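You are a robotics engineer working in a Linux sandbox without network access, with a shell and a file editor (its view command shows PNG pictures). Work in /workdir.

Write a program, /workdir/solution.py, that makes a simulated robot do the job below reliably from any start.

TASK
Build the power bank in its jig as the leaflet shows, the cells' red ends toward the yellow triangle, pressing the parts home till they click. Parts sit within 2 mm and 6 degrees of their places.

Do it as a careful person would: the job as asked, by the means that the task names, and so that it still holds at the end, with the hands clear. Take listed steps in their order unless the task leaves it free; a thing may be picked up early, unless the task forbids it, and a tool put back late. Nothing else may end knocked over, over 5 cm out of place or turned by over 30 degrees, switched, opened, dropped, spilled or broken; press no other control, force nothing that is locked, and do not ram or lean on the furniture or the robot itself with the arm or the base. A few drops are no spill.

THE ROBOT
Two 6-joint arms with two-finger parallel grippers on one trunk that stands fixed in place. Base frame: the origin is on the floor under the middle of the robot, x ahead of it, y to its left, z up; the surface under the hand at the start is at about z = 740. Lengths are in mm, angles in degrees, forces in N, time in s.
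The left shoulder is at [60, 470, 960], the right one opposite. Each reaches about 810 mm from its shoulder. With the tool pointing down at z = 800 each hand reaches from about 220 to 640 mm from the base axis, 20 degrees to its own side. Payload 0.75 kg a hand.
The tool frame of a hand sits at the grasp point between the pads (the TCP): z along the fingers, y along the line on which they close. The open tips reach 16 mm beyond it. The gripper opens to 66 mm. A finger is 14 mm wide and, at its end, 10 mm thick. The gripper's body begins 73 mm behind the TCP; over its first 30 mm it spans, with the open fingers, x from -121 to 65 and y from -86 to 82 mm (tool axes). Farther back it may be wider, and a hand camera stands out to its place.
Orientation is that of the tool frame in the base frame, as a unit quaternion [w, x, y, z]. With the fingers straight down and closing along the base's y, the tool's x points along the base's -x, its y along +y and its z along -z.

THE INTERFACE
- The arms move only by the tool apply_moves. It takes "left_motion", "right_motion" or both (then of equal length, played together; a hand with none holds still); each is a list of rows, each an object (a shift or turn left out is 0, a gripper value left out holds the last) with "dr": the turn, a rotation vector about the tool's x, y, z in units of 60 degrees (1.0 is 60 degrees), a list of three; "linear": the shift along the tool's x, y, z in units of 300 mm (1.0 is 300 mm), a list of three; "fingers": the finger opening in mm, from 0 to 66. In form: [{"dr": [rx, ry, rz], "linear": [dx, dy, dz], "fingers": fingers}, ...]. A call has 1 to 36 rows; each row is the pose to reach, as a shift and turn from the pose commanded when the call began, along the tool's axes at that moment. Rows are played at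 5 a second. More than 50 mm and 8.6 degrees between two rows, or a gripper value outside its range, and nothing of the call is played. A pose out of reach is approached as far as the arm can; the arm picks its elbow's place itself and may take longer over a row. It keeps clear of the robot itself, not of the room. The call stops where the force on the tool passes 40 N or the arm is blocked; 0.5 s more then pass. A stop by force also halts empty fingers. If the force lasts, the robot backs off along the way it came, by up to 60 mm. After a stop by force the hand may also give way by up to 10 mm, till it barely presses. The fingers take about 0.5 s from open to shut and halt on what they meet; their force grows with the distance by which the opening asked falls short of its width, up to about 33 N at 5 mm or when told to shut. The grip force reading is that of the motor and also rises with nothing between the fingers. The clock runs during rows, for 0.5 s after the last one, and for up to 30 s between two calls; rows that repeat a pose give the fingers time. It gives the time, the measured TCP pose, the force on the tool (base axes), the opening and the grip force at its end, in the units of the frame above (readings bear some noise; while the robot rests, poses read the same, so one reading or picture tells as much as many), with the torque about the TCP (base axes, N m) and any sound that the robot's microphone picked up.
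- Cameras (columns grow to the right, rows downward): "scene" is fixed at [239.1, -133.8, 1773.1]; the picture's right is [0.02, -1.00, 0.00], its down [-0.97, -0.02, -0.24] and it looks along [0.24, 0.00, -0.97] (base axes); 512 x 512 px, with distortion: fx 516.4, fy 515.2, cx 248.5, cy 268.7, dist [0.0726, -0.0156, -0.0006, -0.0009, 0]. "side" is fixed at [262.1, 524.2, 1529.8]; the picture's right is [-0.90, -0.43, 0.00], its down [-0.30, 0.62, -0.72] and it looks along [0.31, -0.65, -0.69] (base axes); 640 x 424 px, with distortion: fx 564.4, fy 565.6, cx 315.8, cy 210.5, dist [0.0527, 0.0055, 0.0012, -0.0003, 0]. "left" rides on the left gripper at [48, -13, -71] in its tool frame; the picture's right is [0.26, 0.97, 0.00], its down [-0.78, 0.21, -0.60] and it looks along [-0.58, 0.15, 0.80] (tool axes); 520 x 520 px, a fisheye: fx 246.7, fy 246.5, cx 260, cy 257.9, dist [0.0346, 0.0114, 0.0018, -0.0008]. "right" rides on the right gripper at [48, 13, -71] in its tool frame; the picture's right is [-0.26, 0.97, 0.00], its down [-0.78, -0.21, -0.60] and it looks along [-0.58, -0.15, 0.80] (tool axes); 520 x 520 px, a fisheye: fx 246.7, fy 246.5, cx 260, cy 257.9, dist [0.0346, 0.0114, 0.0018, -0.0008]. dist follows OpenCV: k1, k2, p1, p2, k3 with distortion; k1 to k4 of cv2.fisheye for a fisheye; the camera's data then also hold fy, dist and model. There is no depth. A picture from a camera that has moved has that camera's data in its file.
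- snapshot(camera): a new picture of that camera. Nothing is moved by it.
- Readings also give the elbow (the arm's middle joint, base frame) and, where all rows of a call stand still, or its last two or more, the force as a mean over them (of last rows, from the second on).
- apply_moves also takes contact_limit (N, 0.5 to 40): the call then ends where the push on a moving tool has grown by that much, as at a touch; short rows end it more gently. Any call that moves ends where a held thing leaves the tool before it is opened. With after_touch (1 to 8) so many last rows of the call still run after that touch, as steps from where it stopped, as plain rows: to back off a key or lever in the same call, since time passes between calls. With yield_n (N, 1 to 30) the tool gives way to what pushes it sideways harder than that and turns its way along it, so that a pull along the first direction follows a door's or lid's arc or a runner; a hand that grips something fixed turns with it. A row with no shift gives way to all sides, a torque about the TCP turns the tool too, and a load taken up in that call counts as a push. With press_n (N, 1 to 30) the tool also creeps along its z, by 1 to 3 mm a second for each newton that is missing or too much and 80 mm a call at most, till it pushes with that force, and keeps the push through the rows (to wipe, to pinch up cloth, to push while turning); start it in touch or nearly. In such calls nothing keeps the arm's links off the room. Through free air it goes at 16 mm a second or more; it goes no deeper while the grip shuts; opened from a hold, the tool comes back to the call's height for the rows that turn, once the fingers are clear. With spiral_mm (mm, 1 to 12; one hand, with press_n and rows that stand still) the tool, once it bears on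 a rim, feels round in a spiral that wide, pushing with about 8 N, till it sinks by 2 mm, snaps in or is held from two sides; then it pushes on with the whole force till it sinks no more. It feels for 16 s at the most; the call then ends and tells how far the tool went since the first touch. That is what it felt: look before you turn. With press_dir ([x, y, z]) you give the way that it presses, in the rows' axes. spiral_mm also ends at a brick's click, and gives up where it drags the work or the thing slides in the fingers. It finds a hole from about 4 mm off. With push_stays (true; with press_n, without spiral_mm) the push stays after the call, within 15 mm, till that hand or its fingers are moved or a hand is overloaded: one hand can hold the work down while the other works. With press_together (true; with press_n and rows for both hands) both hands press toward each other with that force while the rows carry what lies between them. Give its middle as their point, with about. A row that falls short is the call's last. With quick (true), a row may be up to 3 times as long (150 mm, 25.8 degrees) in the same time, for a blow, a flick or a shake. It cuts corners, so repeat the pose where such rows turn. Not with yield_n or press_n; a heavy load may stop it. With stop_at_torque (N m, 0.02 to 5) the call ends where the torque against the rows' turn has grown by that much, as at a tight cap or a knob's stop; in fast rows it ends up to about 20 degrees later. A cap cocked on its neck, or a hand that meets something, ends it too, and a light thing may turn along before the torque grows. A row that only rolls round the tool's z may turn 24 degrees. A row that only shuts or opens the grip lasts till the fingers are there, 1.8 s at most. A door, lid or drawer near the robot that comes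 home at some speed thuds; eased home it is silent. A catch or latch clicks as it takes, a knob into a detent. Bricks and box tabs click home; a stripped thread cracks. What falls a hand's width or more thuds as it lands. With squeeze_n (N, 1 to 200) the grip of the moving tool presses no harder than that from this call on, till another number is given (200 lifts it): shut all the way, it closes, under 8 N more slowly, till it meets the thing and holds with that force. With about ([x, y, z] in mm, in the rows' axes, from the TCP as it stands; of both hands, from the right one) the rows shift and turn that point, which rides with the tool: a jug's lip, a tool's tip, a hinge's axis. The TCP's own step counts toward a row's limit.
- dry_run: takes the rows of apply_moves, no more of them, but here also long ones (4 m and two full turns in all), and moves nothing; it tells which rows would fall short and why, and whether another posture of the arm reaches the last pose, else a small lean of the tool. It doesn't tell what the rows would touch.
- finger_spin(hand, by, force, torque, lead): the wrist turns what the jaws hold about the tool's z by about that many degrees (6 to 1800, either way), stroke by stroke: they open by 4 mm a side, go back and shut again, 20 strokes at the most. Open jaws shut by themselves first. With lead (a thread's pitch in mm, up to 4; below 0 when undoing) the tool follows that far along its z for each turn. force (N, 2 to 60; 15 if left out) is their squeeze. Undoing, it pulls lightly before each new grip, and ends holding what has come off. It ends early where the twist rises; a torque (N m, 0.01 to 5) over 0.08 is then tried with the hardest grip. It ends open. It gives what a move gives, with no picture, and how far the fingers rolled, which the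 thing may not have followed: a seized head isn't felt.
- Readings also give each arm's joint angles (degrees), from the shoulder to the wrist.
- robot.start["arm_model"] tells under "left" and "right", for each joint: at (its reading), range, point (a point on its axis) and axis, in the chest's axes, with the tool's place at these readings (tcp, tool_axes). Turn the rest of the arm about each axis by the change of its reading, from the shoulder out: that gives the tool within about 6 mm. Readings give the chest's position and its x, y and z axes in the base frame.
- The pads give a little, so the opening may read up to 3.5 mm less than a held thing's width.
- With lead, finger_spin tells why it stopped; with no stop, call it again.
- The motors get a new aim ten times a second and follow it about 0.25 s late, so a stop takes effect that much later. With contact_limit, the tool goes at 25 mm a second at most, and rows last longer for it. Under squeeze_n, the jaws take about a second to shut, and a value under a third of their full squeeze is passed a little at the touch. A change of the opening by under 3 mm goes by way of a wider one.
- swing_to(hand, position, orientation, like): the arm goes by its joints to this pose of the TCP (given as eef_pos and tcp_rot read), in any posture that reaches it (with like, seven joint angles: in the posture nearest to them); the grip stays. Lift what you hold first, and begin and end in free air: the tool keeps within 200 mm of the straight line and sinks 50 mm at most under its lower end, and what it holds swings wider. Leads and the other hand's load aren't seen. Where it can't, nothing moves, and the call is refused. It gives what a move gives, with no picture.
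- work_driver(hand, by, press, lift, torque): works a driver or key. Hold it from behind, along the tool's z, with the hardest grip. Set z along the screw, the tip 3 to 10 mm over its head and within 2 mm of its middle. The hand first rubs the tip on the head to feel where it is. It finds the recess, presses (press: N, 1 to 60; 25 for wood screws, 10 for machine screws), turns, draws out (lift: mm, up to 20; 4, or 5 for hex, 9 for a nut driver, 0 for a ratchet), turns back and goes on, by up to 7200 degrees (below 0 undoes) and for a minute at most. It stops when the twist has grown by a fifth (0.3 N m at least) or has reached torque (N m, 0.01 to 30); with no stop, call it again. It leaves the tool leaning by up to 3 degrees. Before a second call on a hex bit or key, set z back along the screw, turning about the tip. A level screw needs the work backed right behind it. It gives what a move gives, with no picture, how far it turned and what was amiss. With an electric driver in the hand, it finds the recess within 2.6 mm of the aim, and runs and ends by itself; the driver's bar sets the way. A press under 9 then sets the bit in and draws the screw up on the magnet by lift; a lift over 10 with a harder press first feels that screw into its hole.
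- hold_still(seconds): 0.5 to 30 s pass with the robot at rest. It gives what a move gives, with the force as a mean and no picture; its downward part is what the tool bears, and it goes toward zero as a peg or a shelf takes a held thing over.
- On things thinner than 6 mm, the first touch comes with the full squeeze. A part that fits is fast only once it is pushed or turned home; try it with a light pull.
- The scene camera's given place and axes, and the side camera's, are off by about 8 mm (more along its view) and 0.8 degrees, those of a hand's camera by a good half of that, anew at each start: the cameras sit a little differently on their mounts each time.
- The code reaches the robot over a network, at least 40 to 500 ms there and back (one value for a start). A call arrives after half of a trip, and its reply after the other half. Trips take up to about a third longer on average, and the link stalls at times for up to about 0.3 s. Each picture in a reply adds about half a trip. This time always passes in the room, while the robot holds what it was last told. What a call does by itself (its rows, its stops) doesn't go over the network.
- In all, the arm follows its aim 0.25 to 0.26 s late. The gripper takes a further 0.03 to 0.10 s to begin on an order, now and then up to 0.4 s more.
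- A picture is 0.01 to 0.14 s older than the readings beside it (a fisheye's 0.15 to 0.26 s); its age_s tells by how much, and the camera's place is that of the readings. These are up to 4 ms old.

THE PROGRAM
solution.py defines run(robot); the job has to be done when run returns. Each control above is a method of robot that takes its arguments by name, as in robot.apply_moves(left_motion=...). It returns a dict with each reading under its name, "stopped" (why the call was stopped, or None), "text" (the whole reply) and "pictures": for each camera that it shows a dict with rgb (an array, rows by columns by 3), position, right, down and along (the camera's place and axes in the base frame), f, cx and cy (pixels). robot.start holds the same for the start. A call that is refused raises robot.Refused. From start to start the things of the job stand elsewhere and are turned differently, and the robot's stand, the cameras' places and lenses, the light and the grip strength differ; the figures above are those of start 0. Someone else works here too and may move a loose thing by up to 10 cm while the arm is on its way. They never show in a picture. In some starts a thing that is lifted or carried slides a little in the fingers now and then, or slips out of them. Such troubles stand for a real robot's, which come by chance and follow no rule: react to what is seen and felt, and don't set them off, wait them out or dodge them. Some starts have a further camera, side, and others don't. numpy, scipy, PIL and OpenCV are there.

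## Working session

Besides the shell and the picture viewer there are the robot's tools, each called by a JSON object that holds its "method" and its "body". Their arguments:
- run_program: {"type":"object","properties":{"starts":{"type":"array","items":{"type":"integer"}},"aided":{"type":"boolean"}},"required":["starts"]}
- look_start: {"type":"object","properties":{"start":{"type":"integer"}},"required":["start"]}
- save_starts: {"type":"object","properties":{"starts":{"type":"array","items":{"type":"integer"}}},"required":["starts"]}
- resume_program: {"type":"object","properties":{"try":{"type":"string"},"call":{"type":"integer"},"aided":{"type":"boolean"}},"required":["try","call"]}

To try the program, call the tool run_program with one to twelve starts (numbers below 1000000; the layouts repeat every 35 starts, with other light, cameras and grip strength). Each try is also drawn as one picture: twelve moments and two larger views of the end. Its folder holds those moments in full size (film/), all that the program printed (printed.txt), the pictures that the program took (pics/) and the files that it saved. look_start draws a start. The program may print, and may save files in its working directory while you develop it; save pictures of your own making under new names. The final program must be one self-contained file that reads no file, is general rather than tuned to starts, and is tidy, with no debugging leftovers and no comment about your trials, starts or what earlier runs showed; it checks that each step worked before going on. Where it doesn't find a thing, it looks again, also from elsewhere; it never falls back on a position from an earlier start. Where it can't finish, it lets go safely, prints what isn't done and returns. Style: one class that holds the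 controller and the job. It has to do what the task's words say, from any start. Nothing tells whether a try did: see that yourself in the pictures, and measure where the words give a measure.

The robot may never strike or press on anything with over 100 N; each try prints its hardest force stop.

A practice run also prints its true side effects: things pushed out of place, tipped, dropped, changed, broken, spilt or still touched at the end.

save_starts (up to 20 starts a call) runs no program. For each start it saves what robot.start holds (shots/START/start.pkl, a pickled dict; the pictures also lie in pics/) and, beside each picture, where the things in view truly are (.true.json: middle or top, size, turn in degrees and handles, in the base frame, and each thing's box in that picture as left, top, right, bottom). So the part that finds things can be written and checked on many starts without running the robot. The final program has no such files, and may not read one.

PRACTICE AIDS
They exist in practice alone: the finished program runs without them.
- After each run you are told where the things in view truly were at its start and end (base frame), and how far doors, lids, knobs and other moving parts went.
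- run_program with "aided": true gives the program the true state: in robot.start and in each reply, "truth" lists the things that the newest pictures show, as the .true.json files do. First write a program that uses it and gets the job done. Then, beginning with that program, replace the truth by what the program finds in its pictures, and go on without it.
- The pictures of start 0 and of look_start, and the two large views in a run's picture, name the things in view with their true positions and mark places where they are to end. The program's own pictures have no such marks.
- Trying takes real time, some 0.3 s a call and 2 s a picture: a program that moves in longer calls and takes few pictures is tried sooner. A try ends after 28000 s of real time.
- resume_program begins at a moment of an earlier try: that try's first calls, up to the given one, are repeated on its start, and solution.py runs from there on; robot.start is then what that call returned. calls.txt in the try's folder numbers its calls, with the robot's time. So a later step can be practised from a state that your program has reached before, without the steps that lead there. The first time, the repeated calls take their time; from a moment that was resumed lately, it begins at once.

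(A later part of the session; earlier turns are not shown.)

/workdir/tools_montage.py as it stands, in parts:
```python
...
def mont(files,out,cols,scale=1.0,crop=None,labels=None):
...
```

```bash
cd /workdir && cat src/j_plan.py src/k_job.py; cat lib/dev.py lib/exp.py; cat solution.py; cat t2.py
```

```text
    # ---------------------------------------------------------------- planning

    def strain(self, arm, tools):
        """What tool poses cost for their lean; endless where the arm cannot work."""
        lean = np.arccos(np.clip(-tools[..., 2, 2], -1, 1)) / DEG
        farther = tools.copy()
        farther[..., :2, 3] += 7 * unit(tools[..., :2, 3] - arm.shoulder[:2])
        joints = self.solve(arm, farther)
        usable = (lean < 52) & within_reach(joints) & self.reaches(arm, shift(z=40) @ tools)
        return np.where(usable, (lean / 12) ** 2 + np.maximum(np.abs(joints[..., 5]) - 140, 0) / 10, np.inf)

    def hold(self, arm, grip, poses, strains, relief, seating):
        """The cheapest way to have a part in a grip: which of its twin poses, the opening and the height."""
        best = Record(cost=np.inf, arm=arm, grip=grip)
        for index in np.argsort(strains):
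            if strains[index] >= best.cost:
                break
            tool = poses[index] @ grip.pose
            bulk, shut = hand_overlap(relief, tool), finger_overlap(relief, tool, grip.width)
            for play, cost in ((2.5, 0),) if seating else ((16, 0), (9, 0.7), (4, 2.5)):
                gap = min(grip.width + play, 66)
                depths = np.maximum(finger_overlap(relief, tool, gap), shut)
                if seating:
                    rise = max(depths[0] + 0.3, bulk, 0)
                    cost += strains[index] + 0.4 * rise if rise < 15 else np.inf
                else:
                    rise = 0
                    cost += strains[index] + np.clip(depths + 0.3, 0, 1) @ (12, 3, 1) if bulk < 0 else np.inf
                    cost += np.inf if depths[0] > 1.5 else 0
                if cost < best.cost:
                    best = Record(cost=cost, arm=arm, grip=grip, pose=poses[index], gap=gap, rise=rise, seating=seating)
        return best

    def holds(self, part, pose, relief, seating):
        """The cheapest hold for each arm and each grip."""
        sort = part.kind
        return [self.hold(arm, grip, pose @ sort.twins, (1 + seating) * strains, relief, seating)
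                for arm in self.arms for grip, strains in zip(sort.grips, self.strain(arm, pose @ sort.tools))]

    def best_match(self, part, holds, pose, relief):
        """Of some holds, the one that serves best with the part at a further pose, and the hold there."""
        sort, best = part.kind, (np.inf, None, None)
        strains = np.vstack([self.strain(arm, pose @ sort.tools) for arm in self.arms])
        least = np.array([hold.cost + hold.grip.cost / 2 for hold in holds])
        for index in np.argsort(least + strains.min(1)):
            if least[index] + strains[index].min() >= best[0]:
                break
            other = self.hold(holds[index].arm, holds[index].grip, pose @ sort.twins, strains[index], relief, False)
            if least[index] + other.cost < best[0]:
                best = least[index] + other.cost, holds[index], other
        return best

    def free_spots(self, part, relief):
        """Poses in which a part can be set down on level ground between the arms."""
        heights, model = relief[2][::4, ::4], part.model
        x, y = CORNER[:, None, None] + 4 * GRAIN * np.indices(heights.shape)
        room = sum(cv2.distanceTransform((np.abs(heights - level) < 0.3).astype(np.uint8), cv2.DIST_L2, 5)
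                   for level in (TABLE, TABLE + 5)) * 4 * GRAIN
        room = np.minimum(room, x - self.tray.pose[0, 3] + TRAY.high[0])
        beyond = np.max([np.hypot(x - arm.shoulder[0], y - arm.shoulder[1]) for arm in self.arms], 0) - 575
        cost = np.where(room > 7, (np.maximum(beyond, 0) / 40) ** 2 + np.maximum(25 - room, 0) / 6, np.inf)
        foot = skin(box(*np.c_[model.low, model.high].ravel()), 2.5) - model.low * UP
        hollows, spots = -relief[0], []
        for _ in range(14):
            cell = np.unravel_index(cost.argmin(), cost.shape)
            cost[np.hypot(x - x[cell], y - y[cell]) < 16] = np.inf
            for yaw in range(0, 360, 30):
                pose = shift(x[cell], y[cell], heights[cell]) @ turn(z=yaw)
                points = apply(pose, foot)
                if overlap(relief[2:3], points)[0] < 0.3 and overlap([hollows], points * (1, 1, 0))[0] < 0.3 - heights[cell]:
                    spots.append(pose @ shift(z=-model.low[2]))
        return spots

    def plan(self, part):
        """The holds at both ends of a part's next move: to its seat, or to a spot from which it is seated better."""
        sort, relief = part.kind, relief_of(self.scenery(part))
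        ends = self.holds(part, part.pose, relief, False), self.holds(part, self.seat_of(part), relief, True)
        least = np.array([[hold.cost + hold.grip.cost / 2 for hold in holds] for holds in ends])
        index = least.sum(0).argmin()
        limit, best = least[:, index].sum(), (ends[0][index], ends[1][index])
        if limit > DETOUR_COST + least.min(1).sum():
            spots = self.free_spots(part, relief)
            bounds = [(least + np.vstack([self.strain(arm, pose @ sort.tools) for arm in self.arms]).min(1)).min(1).sum()
                      for pose in spots]
            for index in np.argsort(bounds)[:25]:
                if DETOUR_COST + bounds[index] >= limit - 0.3:
                    break
                there, onward = (self.best_match(part, holds, spots[index], relief) for holds in ends)
                if DETOUR_COST + there[0] + onward[0] < limit:
                    limit, best = DETOUR_COST + there[0] + onward[0], there[1:]
        return best if np.isfinite(limit) else None

    # ---------------------------------------------------------------- handling

    def refit(self, part, views, sigma, search=0.0, handle=None):
        """Corrects a part's pose by pictures; tells how well it matches them."""
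        handle = shift(*part.pose[:3, 3]) if handle is None else handle
        found = fit(views, [body(part.model, part.pose)], self.scenery(part), handle, sigma, search,
                    (8, 5, 3, 2) if search else (5, 3, 2))
        if found.score > 0.45:
            part.pose = found.motion @ part.pose
        return found.score

    def refit_held(self, arm, view, search=0.0):
        part, tool = arm.held, self.hand(arm)
        score = self.refit(part, [view], spread(1.2, 0.3, 1.0, 0.7, 2.5, 1.0), search, tool @ shift(*part.grip.touch))
        part.in_hand = inverse(tool) @ part.pose
        return score

    def seat_of(self, part):
        """Where a part belongs."""
        shell = self.parts[0]
        if part is shell:
            return self.jig.pose @ shift(z=BED) @ part.seat
        return shell.pose @ inverse(shell.seat) @ part.seat

    def refit_assembly(self, view, point):
        """Corrects the pose of what is built so far, as seen near a point."""
        built = [part for part in self.parts if part.done]
        group = [body(thing.model, thing.pose) for thing in [self.jig] + built]
        found = fit([view], group, self.scenery(self.jig, *built), shift(*point), spread(1, 1, 1, 0.3, 0.3, 0.3),
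                    0, (4, 3, 2), rigid=True)
        if found.score > 0.45:
            for thing in [self.jig] + built:
                thing.pose = found.motion @ thing.pose

    def pick(self, part, hold):
        arm, grip = hold.arm, hold.grip
        twin = inverse(part.pose) @ hold.pose
        self.take_turn(arm)
        views = []
        for height, sigma, search in ((40, spread(8, 8, 1.5, 2, 2, 8), 12), (14, spread(1.5, 1.5, 1, 1, 1, 2), 0)):
            self.travel(arm, shift(z=height) @ part.pose @ twin @ grip.pose, hold.gap)
            views.append(self.look(arm))
            self.refit(part, views, sigma, search)
        part.pose = part.pose @ twin
        self.settle(arm, part.pose @ grip.pose, grip.touch, 0.7)
        self.set_gap(arm, 0, squeeze_n=15)
        contact = shift(*grip.touch)
        slip = untwist(inverse(self.hand(arm) @ contact) @ part.pose @ grip.pose @ contact) * (1, 0, 1, 0, 1, 0)
        arm.held, part.grip = part, grip
        part.in_hand = contact @ twist(slip) @ inverse(grip.pose @ contact)
        self.move(arm, shift(z=25) @ self.hand(arm), stride=6)
        self.refit_held(arm, self.look(arm))

    def release(self, arm, gap):
        arm.held.pose = self.hand(arm) @ arm.held.in_hand
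        self.set_gap(arm, gap)
        arm.held = None
        self.move(arm, shift(z=25) @ self.hand(arm), stride=5)

    def set_down(self, part, hold):
        arm, touch = hold.arm, hold.grip.touch
        goal = hold.pose @ inverse(part.in_hand)
        self.travel(arm, shift(z=14) @ goal)
        self.refit_held(arm, self.look(arm))
        goal = hold.pose @ inverse(part.in_hand)
        self.move(arm, shift(z=5) @ goal, stride=2)
        self.move(arm, shift(z=-1.5) @ goal, stride=1, free=False)
        self.release(arm, hold.gap)

    def insert(self, part, hold):
        arm, touch = hold.arm, hold.grip.touch
        twin = inverse(self.seat_of(part)) @ hold.pose
        foot = apply(self.seat_of(part), skin(box(*np.c_[part.model.low, part.model.high].ravel()), 2))
        entry = max(overlap(relief_of(self.scenery(part))[1:2], foot)[0] + 1.5, hold.rise)

        def goal(height):
            return shift(z=height) @ self.seat_of(part) @ twin @ inverse(part.in_hand)

        for height in (entry + 14, entry + 3):
            self.travel(arm, goal(height))
            view = self.look(arm)
            self.refit_held(arm, view)
            self.refit_assembly(view, self.seat_of(part)[:3, 3])
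        self.settle(arm, goal(entry), touch, 0.45)
        self.move(arm, goal(hold.rise - 0.5), stride=0.8, free=False)
        print("  entry %.1f rise %.1f" % (entry, hold.rise), self.miss(arm, goal(0), touch))
        self.release(arm, hold.gap)

    def press(self, part, point, rest, forces=(4, 8, 12, 16, 20, 24, 28, 32)):
        """Presses with shut fingers on a point of a part that lies rest above its seat, till it clicks."""
        relief, clicks = relief_of(self.scenery(part)), self.clicks
        ways = [way for yaw in (0, 45, 90, 135) for way in grips(0, yaw, point, 0, narrow=True)]
        tools = self.seat_of(part) @ [way.pose for way in ways]
        clutter = np.array([np.clip(finger_overlap(relief, tool, 0) + 0.3, 0, 1) @ (60, 12, 2)
                            + 1000 * (hand_overlap(relief, tool) > 0) for tool in tools])
        costs = np.array([self.strain(arm, tools) + clutter + 2 * arm.parked
                          + np.abs(self.solve(arm, tools)[:, 5] - arm.joints[5]) / 200 for arm in self.arms])
        side, index = np.unravel_index(costs.argmin(), costs.shape)
        arm, pose, touch = self.arms[side], tools[index], ways[index].touch
        self.take_turn(arm)
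        self.travel(arm, shift(z=rest + 14) @ pose, 0)
        self.settle(arm, shift(z=rest + 4) @ pose, touch, 0.8)
        self.move(arm, shift(z=rest - 1) @ pose, stride=1, free=False)
        print("  touch", costs.min(), self.miss(arm, pose, touch), arm.force)
        for force in forces:
            if self.clicks > clicks:
                break
            self.push(arm, pose, touch, force)
            print("  push", force, self.miss(arm, pose, touch), arm.force)
        self.move(arm, shift(z=25) @ pose, stride=5)
        self.set_gap(arm, 50)
        return arm
# development harness: builds the namespace from src/, logs calls and views
import glob,pickle,time,sys,os
SRC=''.join(open(f).read() for f in sorted(glob.glob('/workdir/src/*.py')))
exec(compile(SRC,'/workdir/v/built.py','exec'));open('/workdir/v/built.py','w').write(SRC)
np.set_printoptions(precision=2,suppress=True,linewidth=200)
def six(T):return untwist(T)*[1,1,1,1/DEG,1/DEG,1/DEG]
def draw(view,bodies,others=(),c=None,span=None,n=560,gamma=.65,dots=True):
    e=outline(view,list(bodies),list(others),1.5);px=project(view,e.points)
    if c is None and len(px): x0,y0=np.maximum(px.min(0)-12,0).astype(int);s=int(np.ptp(px,axis=0).max()+24)
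    elif c is None: x0=y0=0;s=520
    else: s=span;x0,y0=(project(view,np.array(c,float))-s/2).astype(int)
    k=n/s;im=cv2.warpAffine(np.ascontiguousarray(view.rgb[...,::-1]),np.array([[k,0,-x0*k],[0,k,-y0*k]],float),(n,n),flags=cv2.INTER_CUBIC)
    im=(255*(im/255.)**gamma).astype(np.uint8)
    for p in px if dots else []:
        u,v=np.round((p-[x0,y0])*k).astype(int)
        if 0<=u<n-1 and 0<=v<n-1:im[v:v+2,u:u+2]=(0,255,0)
    return im
class Spy:
    def __init__(s,robot):s.r=robot;s.start=robot.start;s.Refused=robot.Refused;s.n=0;s.keys=set();s.last=robot.start;s.truth=robot.start.get('truth')
    def __getattr__(s,k):
        f=getattr(s.r,k)
        def g(**kw):
            r=f(**kw);s.n+=1;s.last=r
            if r.get('truth') is not None:s.truth=r['truth']
            extra=[l for l in r.get('text','').split('\n') if l and not l.startswith(('clock','left','right','chest'))]
            new=set(r)-s.keys;s.keys|=new
            
            if extra and k!='snapshot':print('  [%d %s]'%(s.n,k),' | '.join(extra)[:400])
            return r
        return g
def true_things(robot):
    t=robot.truth;return t['things'] if isinstance(t,dict) else t
TRUE_NAME={'cell':'lithium cell','indicator':'charge indicator','button':'power button','window':'indicator window'}
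def shot_things(s):
    import json
    th={}
    for f in glob.glob(f'/workdir/shots/{s%35}/pics/*.true.json'):
        for t in json.load(open(f))['things']: th[(t['name'],tuple(t['centre']))]=t
    return list(th.values())
# experiment helpers
from lib.dev import *
import lib.dev as D
from tools_montage import mont
FITS=[]
_fit=D.fit
def spy_fit(views,group,others,handle,sigma,*a,**k):
    f=_fit(views,group,others,handle,sigma,*a,**k);f.views,f.group,f.others=views,group,others;D.LAST=f;return f
D.fit=spy_fit
def setup_truth(b,s):
    T=shot_things(s);used=[];b.parts=[]
    c=np.array([t for t in T if t['name']=='upper shell'][0]['centre'])
    for l,o in((b.jig,[37,187]),(b.tray,[52,-28])):
        b.state[l.slots]=[c[0]+o[0],c[1]+o[1],0];l.pose=b.landmark_pose(l,b.state)
    for name,x,y,z in STEPS:
        t=[t for t in T if t['name']==TRUE_NAME.get(name,name) and not any(t is u for u in used)]
        pose=None
        if t:used.append(t[0]);pose=shift(*t[0]['centre'])@turn(z=t[0]['yaw']+90)
        b.parts.append(Record(name=name,kind=KINDS[name],model=KINDS[name].model,pose=pose,seat=shift(x,y,z),done=False,in_hand=None,grip=None))
class Dev(PowerBankBuilder):
    shots=0
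    def show(self,tag,span=None,c=None):
        f=D.LAST;G=[body(t.model,f.motion@t.pose) for t in f.group];Dev.shots+=1
        print('  fit#%d %s'%(Dev.shots,tag),six(twist(f.step)),'%.2f %d'%(f.score,f.count))
        try:
            if c is None:cv2.imwrite('f%03d.jpg'%Dev.shots,draw(f.views[-1],G,f.others,n=400))
            else:cv2.imwrite('f%03d.jpg'%Dev.shots,draw(f.views[-1],G,f.others,c,span,n=400))
        except Exception as e:print('draw',e)
    def refit(self,part,*a,**k):
        r=super().refit(part,*a,**k);self.show(part.name);return r
    def refit_assembly(self,view,point):
        super().refit_assembly(view,point);self.show('asm',260,point)
    def settle(self,arm,pose,point,*a,**k):
        n=self.robot.n;r=super().settle(arm,pose,point,*a,**k);print('  settle',r,self.robot.n-n,self.miss(arm,pose,point));return r
    def snapshot(self,arm):
        v=super().snapshot(arm);p=self.robot.last['pictures'][arm.name];self.save('snap%03d'%self.robot.n,dict(arm=arm.name,pic=dict(p,rgb=cv2.imencode('.png',p['rgb'])[1])));return v
    def save(self,tag,extra=None):
        ix=lambda p:None if p is None else [i for i,q in enumerate(self.parts) if q is p][0]
        pickle.dump(dict(extra=extra,n=self.robot.n,shots=Dev.shots,state=self.state,cov=self.covariance,jig=self.jig.pose,tray=self.tray.pose,
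          arms=[dict(vars(a),held=ix(a.held)) for a in self.arms],parts=[{k:v for k,v in vars(p).items() if k not in('kind','model')} for p in self.parts]),open('ck_%s.pkl'%tag,'wb'))
        if not extra:print('CHECKPOINT',tag,'call',self.robot.n)
    def load(self,path):
        d=pickle.load(open('/workdir/runs/'+path,'rb'));self.robot.n=d['n'];Dev.shots=d['shots'];self.state,self.covariance=d['state'],d['cov'];self.jig.pose,self.tray.pose=d['jig'],d['tray']
        self.parts=[Record(**p,kind=KINDS[p['name']],model=KINDS[p['name']].model) for p in d['parts']]
        for a,v in zip(self.arms,d['arms']):vars(a).update(v);a.held=None if v['held'] is None else self.parts[v['held']]
        return d['extra']
    def bring(b,part):
        from plantest import desc
        for k in range(3):
            p=b.plan(part);print(part.name,desc(p));b.pick(part,p[0]);print('  gap',p[0].arm.gap)
            if p[1].seating:break
            b.set_down(part,p[1]);b.refit(part,[b.look(p[0].arm)],spread(3,3,1,1,1,5),8)
        b.insert(part,p[1]);return p[1].arm
    def check(b,arm,part):
        v=b.look(arm);b.refit_assembly(v,b.seat_of(part)[:3,3]);part.pose=b.seat_of(part);b.refit(part,[v],spread(2,2,3,5,5,5),5)
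        print('  OFF SEAT',six(inverse(b.seat_of(part))@part.pose));b.truth(part.name)
    def press_test(b,arm,point,forces=(5,10,15,20,25,30),yaw=0):
        pose=shift(*point)@turn(z=yaw)@DOWN@shift(z=-TIP)
        b.travel(arm,shift(z=16)@pose,0);b.settle(arm,shift(z=5)@pose,(0,0,TIP),.8);b.move(arm,shift(z=-1)@pose,stride=1,free=False)
        print('  touch',b.miss(arm,pose,(0,0,TIP)),arm.force)
        for f in forces:b.push(arm,np.array([0,0,-f]));print('  push',f,b.miss(arm,pose,(0,0,TIP)),arm.force)
        b.move(arm,shift(z=25)@pose,stride=5);b.set_gap(arm,50)
    def truth(self,name):
        for t in true_things(self.robot) or []:
            if t['name']==TRUE_NAME.get(name,name):print('  TRUE',t['name'],t['centre'],t['yaw'],t['tilt'],t['foot_top_z'])

class Fake:
    Refused=Exception;n=0
    def __init__(s,start):s.start=pickle.load(open('/workdir/shots/%d/start.pkl'%(start%35),'rb'))
    def snapshot(s,camera):return dict(pictures={camera:s.pic})
def replay(run,n,cls=None):
    """builder, arm and view as they were at snapshot call n of a run"""
    run=os.path.basename(glob.glob('/workdir/runs/%s*'%run)[0]);r=Fake(int(run.split('start')[1]));b=(cls or Dev)(r);e=b.load(run+'/ck_snap%03d.pkl'%n)
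    r.pic=dict(e['pic'],rgb=cv2.imdecode(e['pic']['rgb'],1));arm=b.left if e['arm']=='left' else b.right
    return b,arm,PowerBankBuilder.snapshot(b,arm)

def load_survey(run,s,cls=None):
    """fresh builder, scene view, {arm: views} of a survey run"""
    d='/workdir/runs/%s_start%d/'%(run,s);r=Fake(s);b=(cls or Dev)(r);V={'left':[],'right':[]}
    for f in sorted(glob.glob(d+'ck_snap*'))[:12]:
        c=pickle.load(open(f,'rb'));e=c['extra'];arm=b.left if e['arm']=='left' else b.right;a=c['arms'][arm is b.right]
        arm.joints,arm.gap=a['joints'],a['gap'];r.pic=dict(e['pic'],rgb=cv2.imdecode(e['pic']['rgb'],1));V[arm.name].append(PowerBankBuilder.snapshot(b,arm))
    return b,view_of(pickle.load(open(d+'scene.pkl','rb'))),V
import sys,os; sys.path.insert(0,'/workdir')
from lib.exp import *
LEFT=((0,-20,170,0),(-60,0,90,-90),(0,20,80,-170),(-80,-60,130,70),(40,0,80,0),(-50,0,70,-30))
RIGHT=((-40,-40,190,0),(-100,-100,100,90),(80,-120,100,170),(-100,60,130,-70),(60,-60,90,0),(-120,-120,80,30))
class C(Dev):
    def register(s,arm,v,l,d=1):
        r=super().register(arm,v,l,d);print('  reg',arm.name,l.name,d,r,'%.2f %d'%(D.LAST.score,D.LAST.count),six(twist(D.LAST.step)));return r
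    def calibrate_mount(s,*a):
        r=super().calibrate_mount(*a);print('  mount',r,'%.2f'%D.LAST.score);return r
def run(robot):
    robot=Spy(robot);b=C(robot);s=int(os.getcwd().split('start')[-1]);t=Dev(robot);setup_truth(t,s)
    for arm in b.arms:b.synchronise(arm)
    v=b.overview();pickle.dump(robot.last['pictures']['scene'],open('scene.pkl','wb'))
    if 'side' in robot.start['pictures']:pickle.dump(robot.snapshot(camera='side')['pictures']['side'],open('side.pkl','wb'))
    try:b.find_fixtures(v)
    except Mishap as e:print(e)
    for l,k in((b.jig,t.jig),(b.tray,t.tray)):
        e=six(inverse(k.pose)@l.pose)[[0,1,5]] if l.pose is not None else np.ones(3)*99;print('coarse',e)
        if abs(e).max()>40:print('COARSE WRONG');b.state[l.slots]=t.state[l.slots];l.pose=k.pose
    n=b.survey(b.left,(b.jig,b.tray),LEFT),b.survey(b.right,(b.tray,b.jig),RIGHT);b.save('cal')
    print(' '*1500);print('END',n,b.state[30:]-t.state[30:])
from lib.exp import *
ims=[]
for s in map(int,sys.argv[2:]):
    b,sv,V=load_survey(sys.argv[1],s);t=Dev(b.robot);setup_truth(t,s);t0=time.time()
    b.state,b.covariance=pickle.load(open('/workdir/runs/%s_start%d/cal2.pkl'%(sys.argv[1],s),'rb'))
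    for l in(b.jig,b.tray):l.pose=b.landmark_pose(l,b.state)
    for p in b.parts:
        if p.name in STANDS:p.pose=b.tray.pose@stand_of(p.name)
    W=b.tray.pose@inverse(t.tray.pose)
    sc=b.align(sv);c=b.tray.pose[:3,3]
    wide=plan_view(sv,b.scenery(),level_grid(shift(c[0]+130,c[1],TABLE+2),580,1100,2));b.obstacles=obstacles_in(wide)
    im=np.ascontiguousarray(np.clip(wide.seen,0,255).astype(np.uint8)[...,::-1]);g0=wide.grid[0,0]
    px=lambda p:tuple(int(x) for x in ((np.array(p[:2])-g0[:2])/2)[::-1])
    for o in b.obstacles:
        for so in o.model.solids:cv2.polylines(im,[cv2.convexHull(np.array([px(p) for p in so]))],True,(0,0,255))
    out=[]
    for name in('cell','torch panel','port panel','button'):
        pl=plan_view(sv,b.scenery(),level_grid(shift(c[0]+100,c[1]+20,TABLE+11),540,620,1.5))
        C=candidates(pl,KINDS[name],7 if name=='cell' else 4);T=[W@p.pose for p in t.parts if p.name==name and p.pose is not None]
        out.append(name[:4]+' '+' '.join('%.2f%s'%(k.score,'*%d'%min(np.hypot(*(k.pose-u)[:2,3]) for u in T) if any(np.hypot(*(k.pose-u)[:2,3])<15 for u in T) else '') for k in C))
        for k in C:cv2.circle(im,px(k.pose[:3,3]),8,{'c':(0,255,0),'t':(255,255,255),'p':(255,0,255),'b':(0,255,255)}[name[0]])
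        for p,q in zip(b.parts,t.parts):
            if p.name==name and q.pose is not None:p.pose=W@q.pose
    print(s,'%.2f'%sc,' | '.join(out),'%.0fs'%(time.time()-t0),flush=True);ims.append(im[::-1,::-1])
mont(ims,'/workdir/v/a.png',3,labels=sys.argv[2:])
```

```bash
cd /workdir; cat plantest.py; cat tools_montage.py; ls runs | tail -20; cat py
```

```text
from lib.exp import *
def desc(p):
    if not p:return None
    a,b=p;lean=lambda h:np.arccos(-(h.pose@a.grip.pose)[2,2])/DEG
    return '%s cost %.1f+%.1f+%.1f w%g lean %.0f/%.0f gap %g rise %.1f %s'%(a.arm.name,a.grip.cost,a.cost,b.cost,a.grip.width,lean(a),lean(b),a.gap,b.rise,'SEAT' if b.seating else (b.pose[:3,3],round(heading(b.pose))))
if __name__=='__main__':
 for s in map(int,sys.argv[1:]):
  r=Fake(s);b=Dev(r);setup_truth(b,s);print('start',s,b.jig.pose[:2,3])
  for part in b.parts:
    if part.pose is None:continue
    for k in range(3):
        t=time.time();p=b.plan(part);print('  ',part.name,desc(p),'%.1fs'%(time.time()-t),flush=True)
        if not p:break
        part.pose=p[1].pose
        if p[1].seating:break
    part.pose=b.seat_of(part);part.done=True
import sys,cv2,numpy as np
def mont(files,out,cols,scale=1.0,crop=None,labels=None):
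    ims=[]
    for i,f in enumerate(files):
        im=cv2.imread(f) if isinstance(f,str) else f.copy()
        if crop: im=im[crop[1]:crop[3],crop[0]:crop[2]]
        if scale!=1: im=cv2.resize(im,None,fx=scale,fy=scale,interpolation=cv2.INTER_CUBIC if scale>1 else cv2.INTER_AREA)
        im=np.ascontiguousarray(im)
        if labels: cv2.putText(im,str(labels[i]),(4,16),0,0.55,(0,255,255),2)
        ims.append(im)
    h=max(i.shape[0] for i in ims);w=max(i.shape[1] for i in ims)
    rows=(len(ims)+cols-1)//cols
    M=np.zeros((rows*h,cols*w,3),np.uint8)
    for k,i in enumerate(ims): M[k//cols*h:k//cols*h+i.shape[0],k%cols*w:k%cols*w+i.shape[1]]=i
    cv2.imwrite(out,M)
015_start22
015_start8
016_start22
017_start22
018_start22
019_start22
020_start22
021_start22
022_start0
022_start1
022_start10
022_start11
022_start2
022_start3
022_start4
022_start5
022_start6
022_start7
022_start8
022_start9
#!/bin/bash
PYTHONPATH=/workdir:$PYTHONPATH exec python3 "$@"
```

View /workdir/start0/pics/000_scene.png

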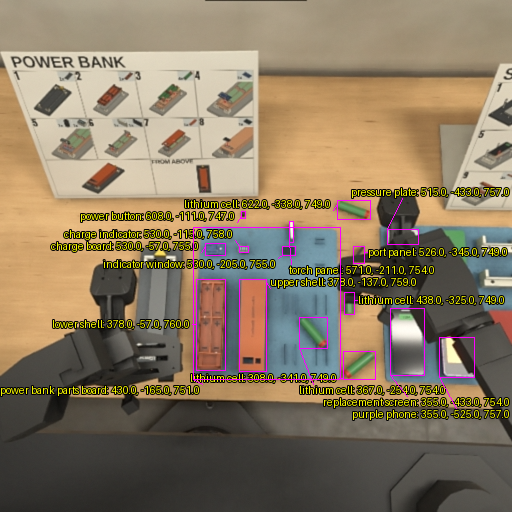

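```bash
cd /workdir && grep -v "^  \[" runs/020_start22/printed.txt | head -70 | cut -c1-200; ls runs/020_start22 | head -50
```

```text
NEWKEYS {'right_moment': '[0.0, 0.02, 0.01]', 'clock': '678.5', 'left_moment': '[0.16, 0.33, 0.06]', 'left_finger_gap': '0.0', 'right_tcp_rot': '[0.03, -0.028, 0.999, 0.013]', 'stopped': 'None', "left
  settle True 3 [ 0.21 -0.15  0.28]
  touch 0.023466615453468533 [-1.24  1.09  5.82] [-5.5  4.4  3.5]
  push 4 [-1.33  1.    3.73] [ 1.7 -0.5  7. ]
  push 8 [-1.24  1.95  1.01] [ 3.  -0.8 10.6]
NEWKEYS {'heard': 'snap'}
  push 12 [-1.14  2.66 -1.98] [ 1.  -0.2 12.8]
NEWKEYS {'taken': ''}
  fit#72 asm [-0.03 -0.02 -0.06 -0.19 -0.28  0.03] 0.63 1307
  fit#73 cell [-0.12  1.16 -1.29 -2.07  1.71  0.46] 0.80 119
  OFF SEAT [-0.15  1.13 -1.31 -2.08  1.7   0.43]
  TRUE lithium cell [342.0, 211.0, 771.0] -89.0 36 [758.0, 784.0]
  TRUE lithium cell [410.0, 212.0, 771.0] -90.0 35 [758.0, 783.0]
  TRUE lithium cell [342.0, 189.0, 771.0] -89.0 1 [762.0, 780.0]
  TRUE lithium cell [410.0, 188.0, 778.0] -88.0 6 [766.0, 790.0]
  settle True 2 [ 0.03 -0.15  0.26]
  touch 0.025940594769585684 [-0.14 -0.06  7.49] [-8.8  7.2  3.2]
  push 4 [-0.3   1.71  5.71] [ 4.6 -3.2  4.4]
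  push 8 [-1.11  2.3   3.69] [-2.9  4.9  9.7]
  push 12 [-1.33  3.51 -0.22] [ 6.2 -2.5 10.5]
  fit#74 asm [-0.13 -0.04  0.2  -0.19 -0.    0.06] 0.78 1522
  fit#75 cell [-0.55  0.04  1.07 -0.31  3.17  1.  ] 0.81 156
  OFF SEAT [-0.55  0.06  1.07 -0.34  3.19  0.94]
  TRUE lithium cell [342.0, 211.0, 771.0] -89.0 36 [758.0, 784.0]
  TRUE lithium cell [410.0, 212.0, 771.0] -90.0 35 [758.0, 784.0]
  TRUE lithium cell [342.0, 189.0, 771.0] -89.0 1 [762.0, 780.0]
  TRUE lithium cell [410.0, 189.0, 772.0] -89.0 7 [762.0, 782.0]
CHECKPOINT cells call 303
charge board left cost 0.0+0.0+1.5 w4.4 lean 0/1 gap 20.4 rise 3.7 SEAT
  fit#76 charge board [-1.16  0.24  0.94  0.81  0.65  0.01] 0.69 263
  fit#77 charge board [ 0.15 -0.1   0.22 -0.04  0.96  0.35] 0.62 515
  settle True 5 [-0.38 -0.34 -0.4 ]
  fit#78 charge board [-0.07 -0.07  0.33  0.04 -0.76  0.29] 0.21 167
  gap 4.5
  fit#79 charge board [-0.38 -0.22  0.49 -0.   -0.78 -0.29] 0.21 168
  fit#80 asm [-0.45 -0.06  0.05 -0.25  0.24 -0.04] 0.81 564
NEWKEYS {'stopped in row 3 (left hand)': 'the held thing left the tool; the commanded pose is now the measured one'}
  fit#81 charge board [-0.17 -0.1  -0.03 -0.1  -0.12  0.18] 0.26 161
  fit#82 asm [-0.   -0.06  0.18 -0.3   0.44  0.13] 0.79 551
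  settle False 6 [-0.09 -0.3   0.89]
  entry 7.2 rise 3.7 [0.36 1.24 3.92]
  fit#83 asm [ 0.01  0.02  0.61 -0.39  0.45  0.08] 0.85 560
  fit#84 charge board [-0.35  0.15  1.29  1.   -0.03 -0.27] 0.71 209
  OFF SEAT [-0.37  0.15  1.29  1.   -0.02 -0.26]
  TRUE charge board [295.0, 200.0, 772.0] -90.0 0 [769.0, 774.0]
CHECKPOINT in5 call 329
  settle True 1 [ 0.19 -0.74 -0.05]
  touch 2.0149341399546787 [-0.97  0.33  1.15] [-0.4 -0.6  5.5]
  push 4 [-1.03  0.55  0.45] [ 2.  -0.3  7.1]
  push 8 [-1.27  0.68 -0.35] [ 2.4 -1.2 10.9]
  fit#85 asm [-0.43  0.36  0.26 -0.45 -0.06 -0.06] 0.80 1536
  fit#86 charge board [-0.02  0.03  0.49 -0.76  1.5  -0.28] 0.67 225
  OFF SEAT [-0.02  0.03  0.49 -0.77  1.5  -0.28]
  TRUE charge board [295.0, 200.0, 771.0] -90.0 0 [768.0, 773.0]
CHECKPOINT pressed5 call 337
indicator left cost 0.0+1.8+3.7 w20 lean 16/15 gap 36 rise 1.0 SEAT
  fit#87 indicator [-0.41  0.56 -0.02 -0.05  0.14  0.24] 0.92 196
  fit#88 indicator [ 0.04  0.12 -0.17  0.06 -0.27  0.1 ] 0.86 403
  settle True 5 [-0.41 -0.15 -0.72]
  fit#89 indicator [ 0.16 -0.04 -0.33  0.07 -1.82  0.4 ] 0.76 241
  gap 19.3
  fit#90 indicator [-0.07  0.04  0.25  0.22  1.3  -0.14] 0.86 238
  fit#91 asm [-0.15  0.08 -0.21 -0.12  0.01 -0.03] 0.77 1123
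  fit#92 indicator [ 0.07 -0.01 -0.03  0.14  0.72 -0.01] 0.85 237
  fit#93 asm [-0.25 -0.02 -0.3  -0.1  -0.06 -0.02] 0.73 1063
  settle False 6 [ 0.35 -0.05  0.79]
  entry 1.8 rise 1.0 [ 0.42 -0.24  1.42]
  fit#94 asm [ 0.09 -0.02  0.16 -0.1   0.04 -0.  ] 0.75 1297
  fit#95 indicator [ 1.19  0.16  0.6   0.63 -0.11  0.32] 0.92 206
  OFF SEAT [ 1.18  0.16  0.61  0.63 -0.11  0.32]
calls.txt
ck_cells.pkl
ck_in5.pkl
ck_in6.pkl
ck_in7.pkl
ck_pressed5.pkl
ck_pressed6.pkl
ck_pressed7.pkl
ck_snap293.pkl
ck_snap303.pkl
ck_snap305.pkl
ck_snap307.pkl
ck_snap315.pkl
ck_snap317.pkl
ck_snap319.pkl
ck_snap329.pkl
ck_snap337.pkl
ck_snap339.pkl
ck_snap341.pkl
ck_snap349.pkl
ck_snap351.pkl
ck_snap353.pkl
ck_snap363.pkl
ck_snap371.pkl
ck_snap376.pkl
ck_snap378.pkl
ck_snap384.pkl
ck_snap388.pkl
ck_snap393.pkl
ck_snap398.pkl
ck_snap400.pkl
ck_snap407.pkl
ck_snap409.pkl
ck_snap411.pkl
ck_snap417.pkl
ck_snap425.pkl
f072.jpg
f073.jpg
f074.jpg
f075.jpg
f076.jpg
f077.jpg
f078.jpg
f079.jpg
f080.jpg
f081.jpg
f082.jpg
f083.jpg
f084.jpg
f085.jpg
```

```bash
cd /workdir && ./py -c "
from tools_montage import mont
import glob
mont(['runs/020_start22/f%03d.jpg'%i for i in (77,78,79,81,84,86)],'v/a.png',3)
"; sed -n 315,330p runs/020_start22/calls.txt | cut -c1-200
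```

```text
315 748.3 s snapshot
316 752.5 s apply_moves
317 752.6 s snapshot
318 754.9 s apply_moves
319 755.0 s snapshot
320 758.6 s apply_moves
321 762.1 s apply_moves
322 765.1 s apply_moves
323 768.3 s apply_moves
324 771.5 s apply_moves
325 774.7 s apply_moves
326 777.1 s apply_moves
327 778.8 s apply_moves
328 781.0 s apply_moves
329 781.1 s snapshot
330 783.6 s apply_moves
```

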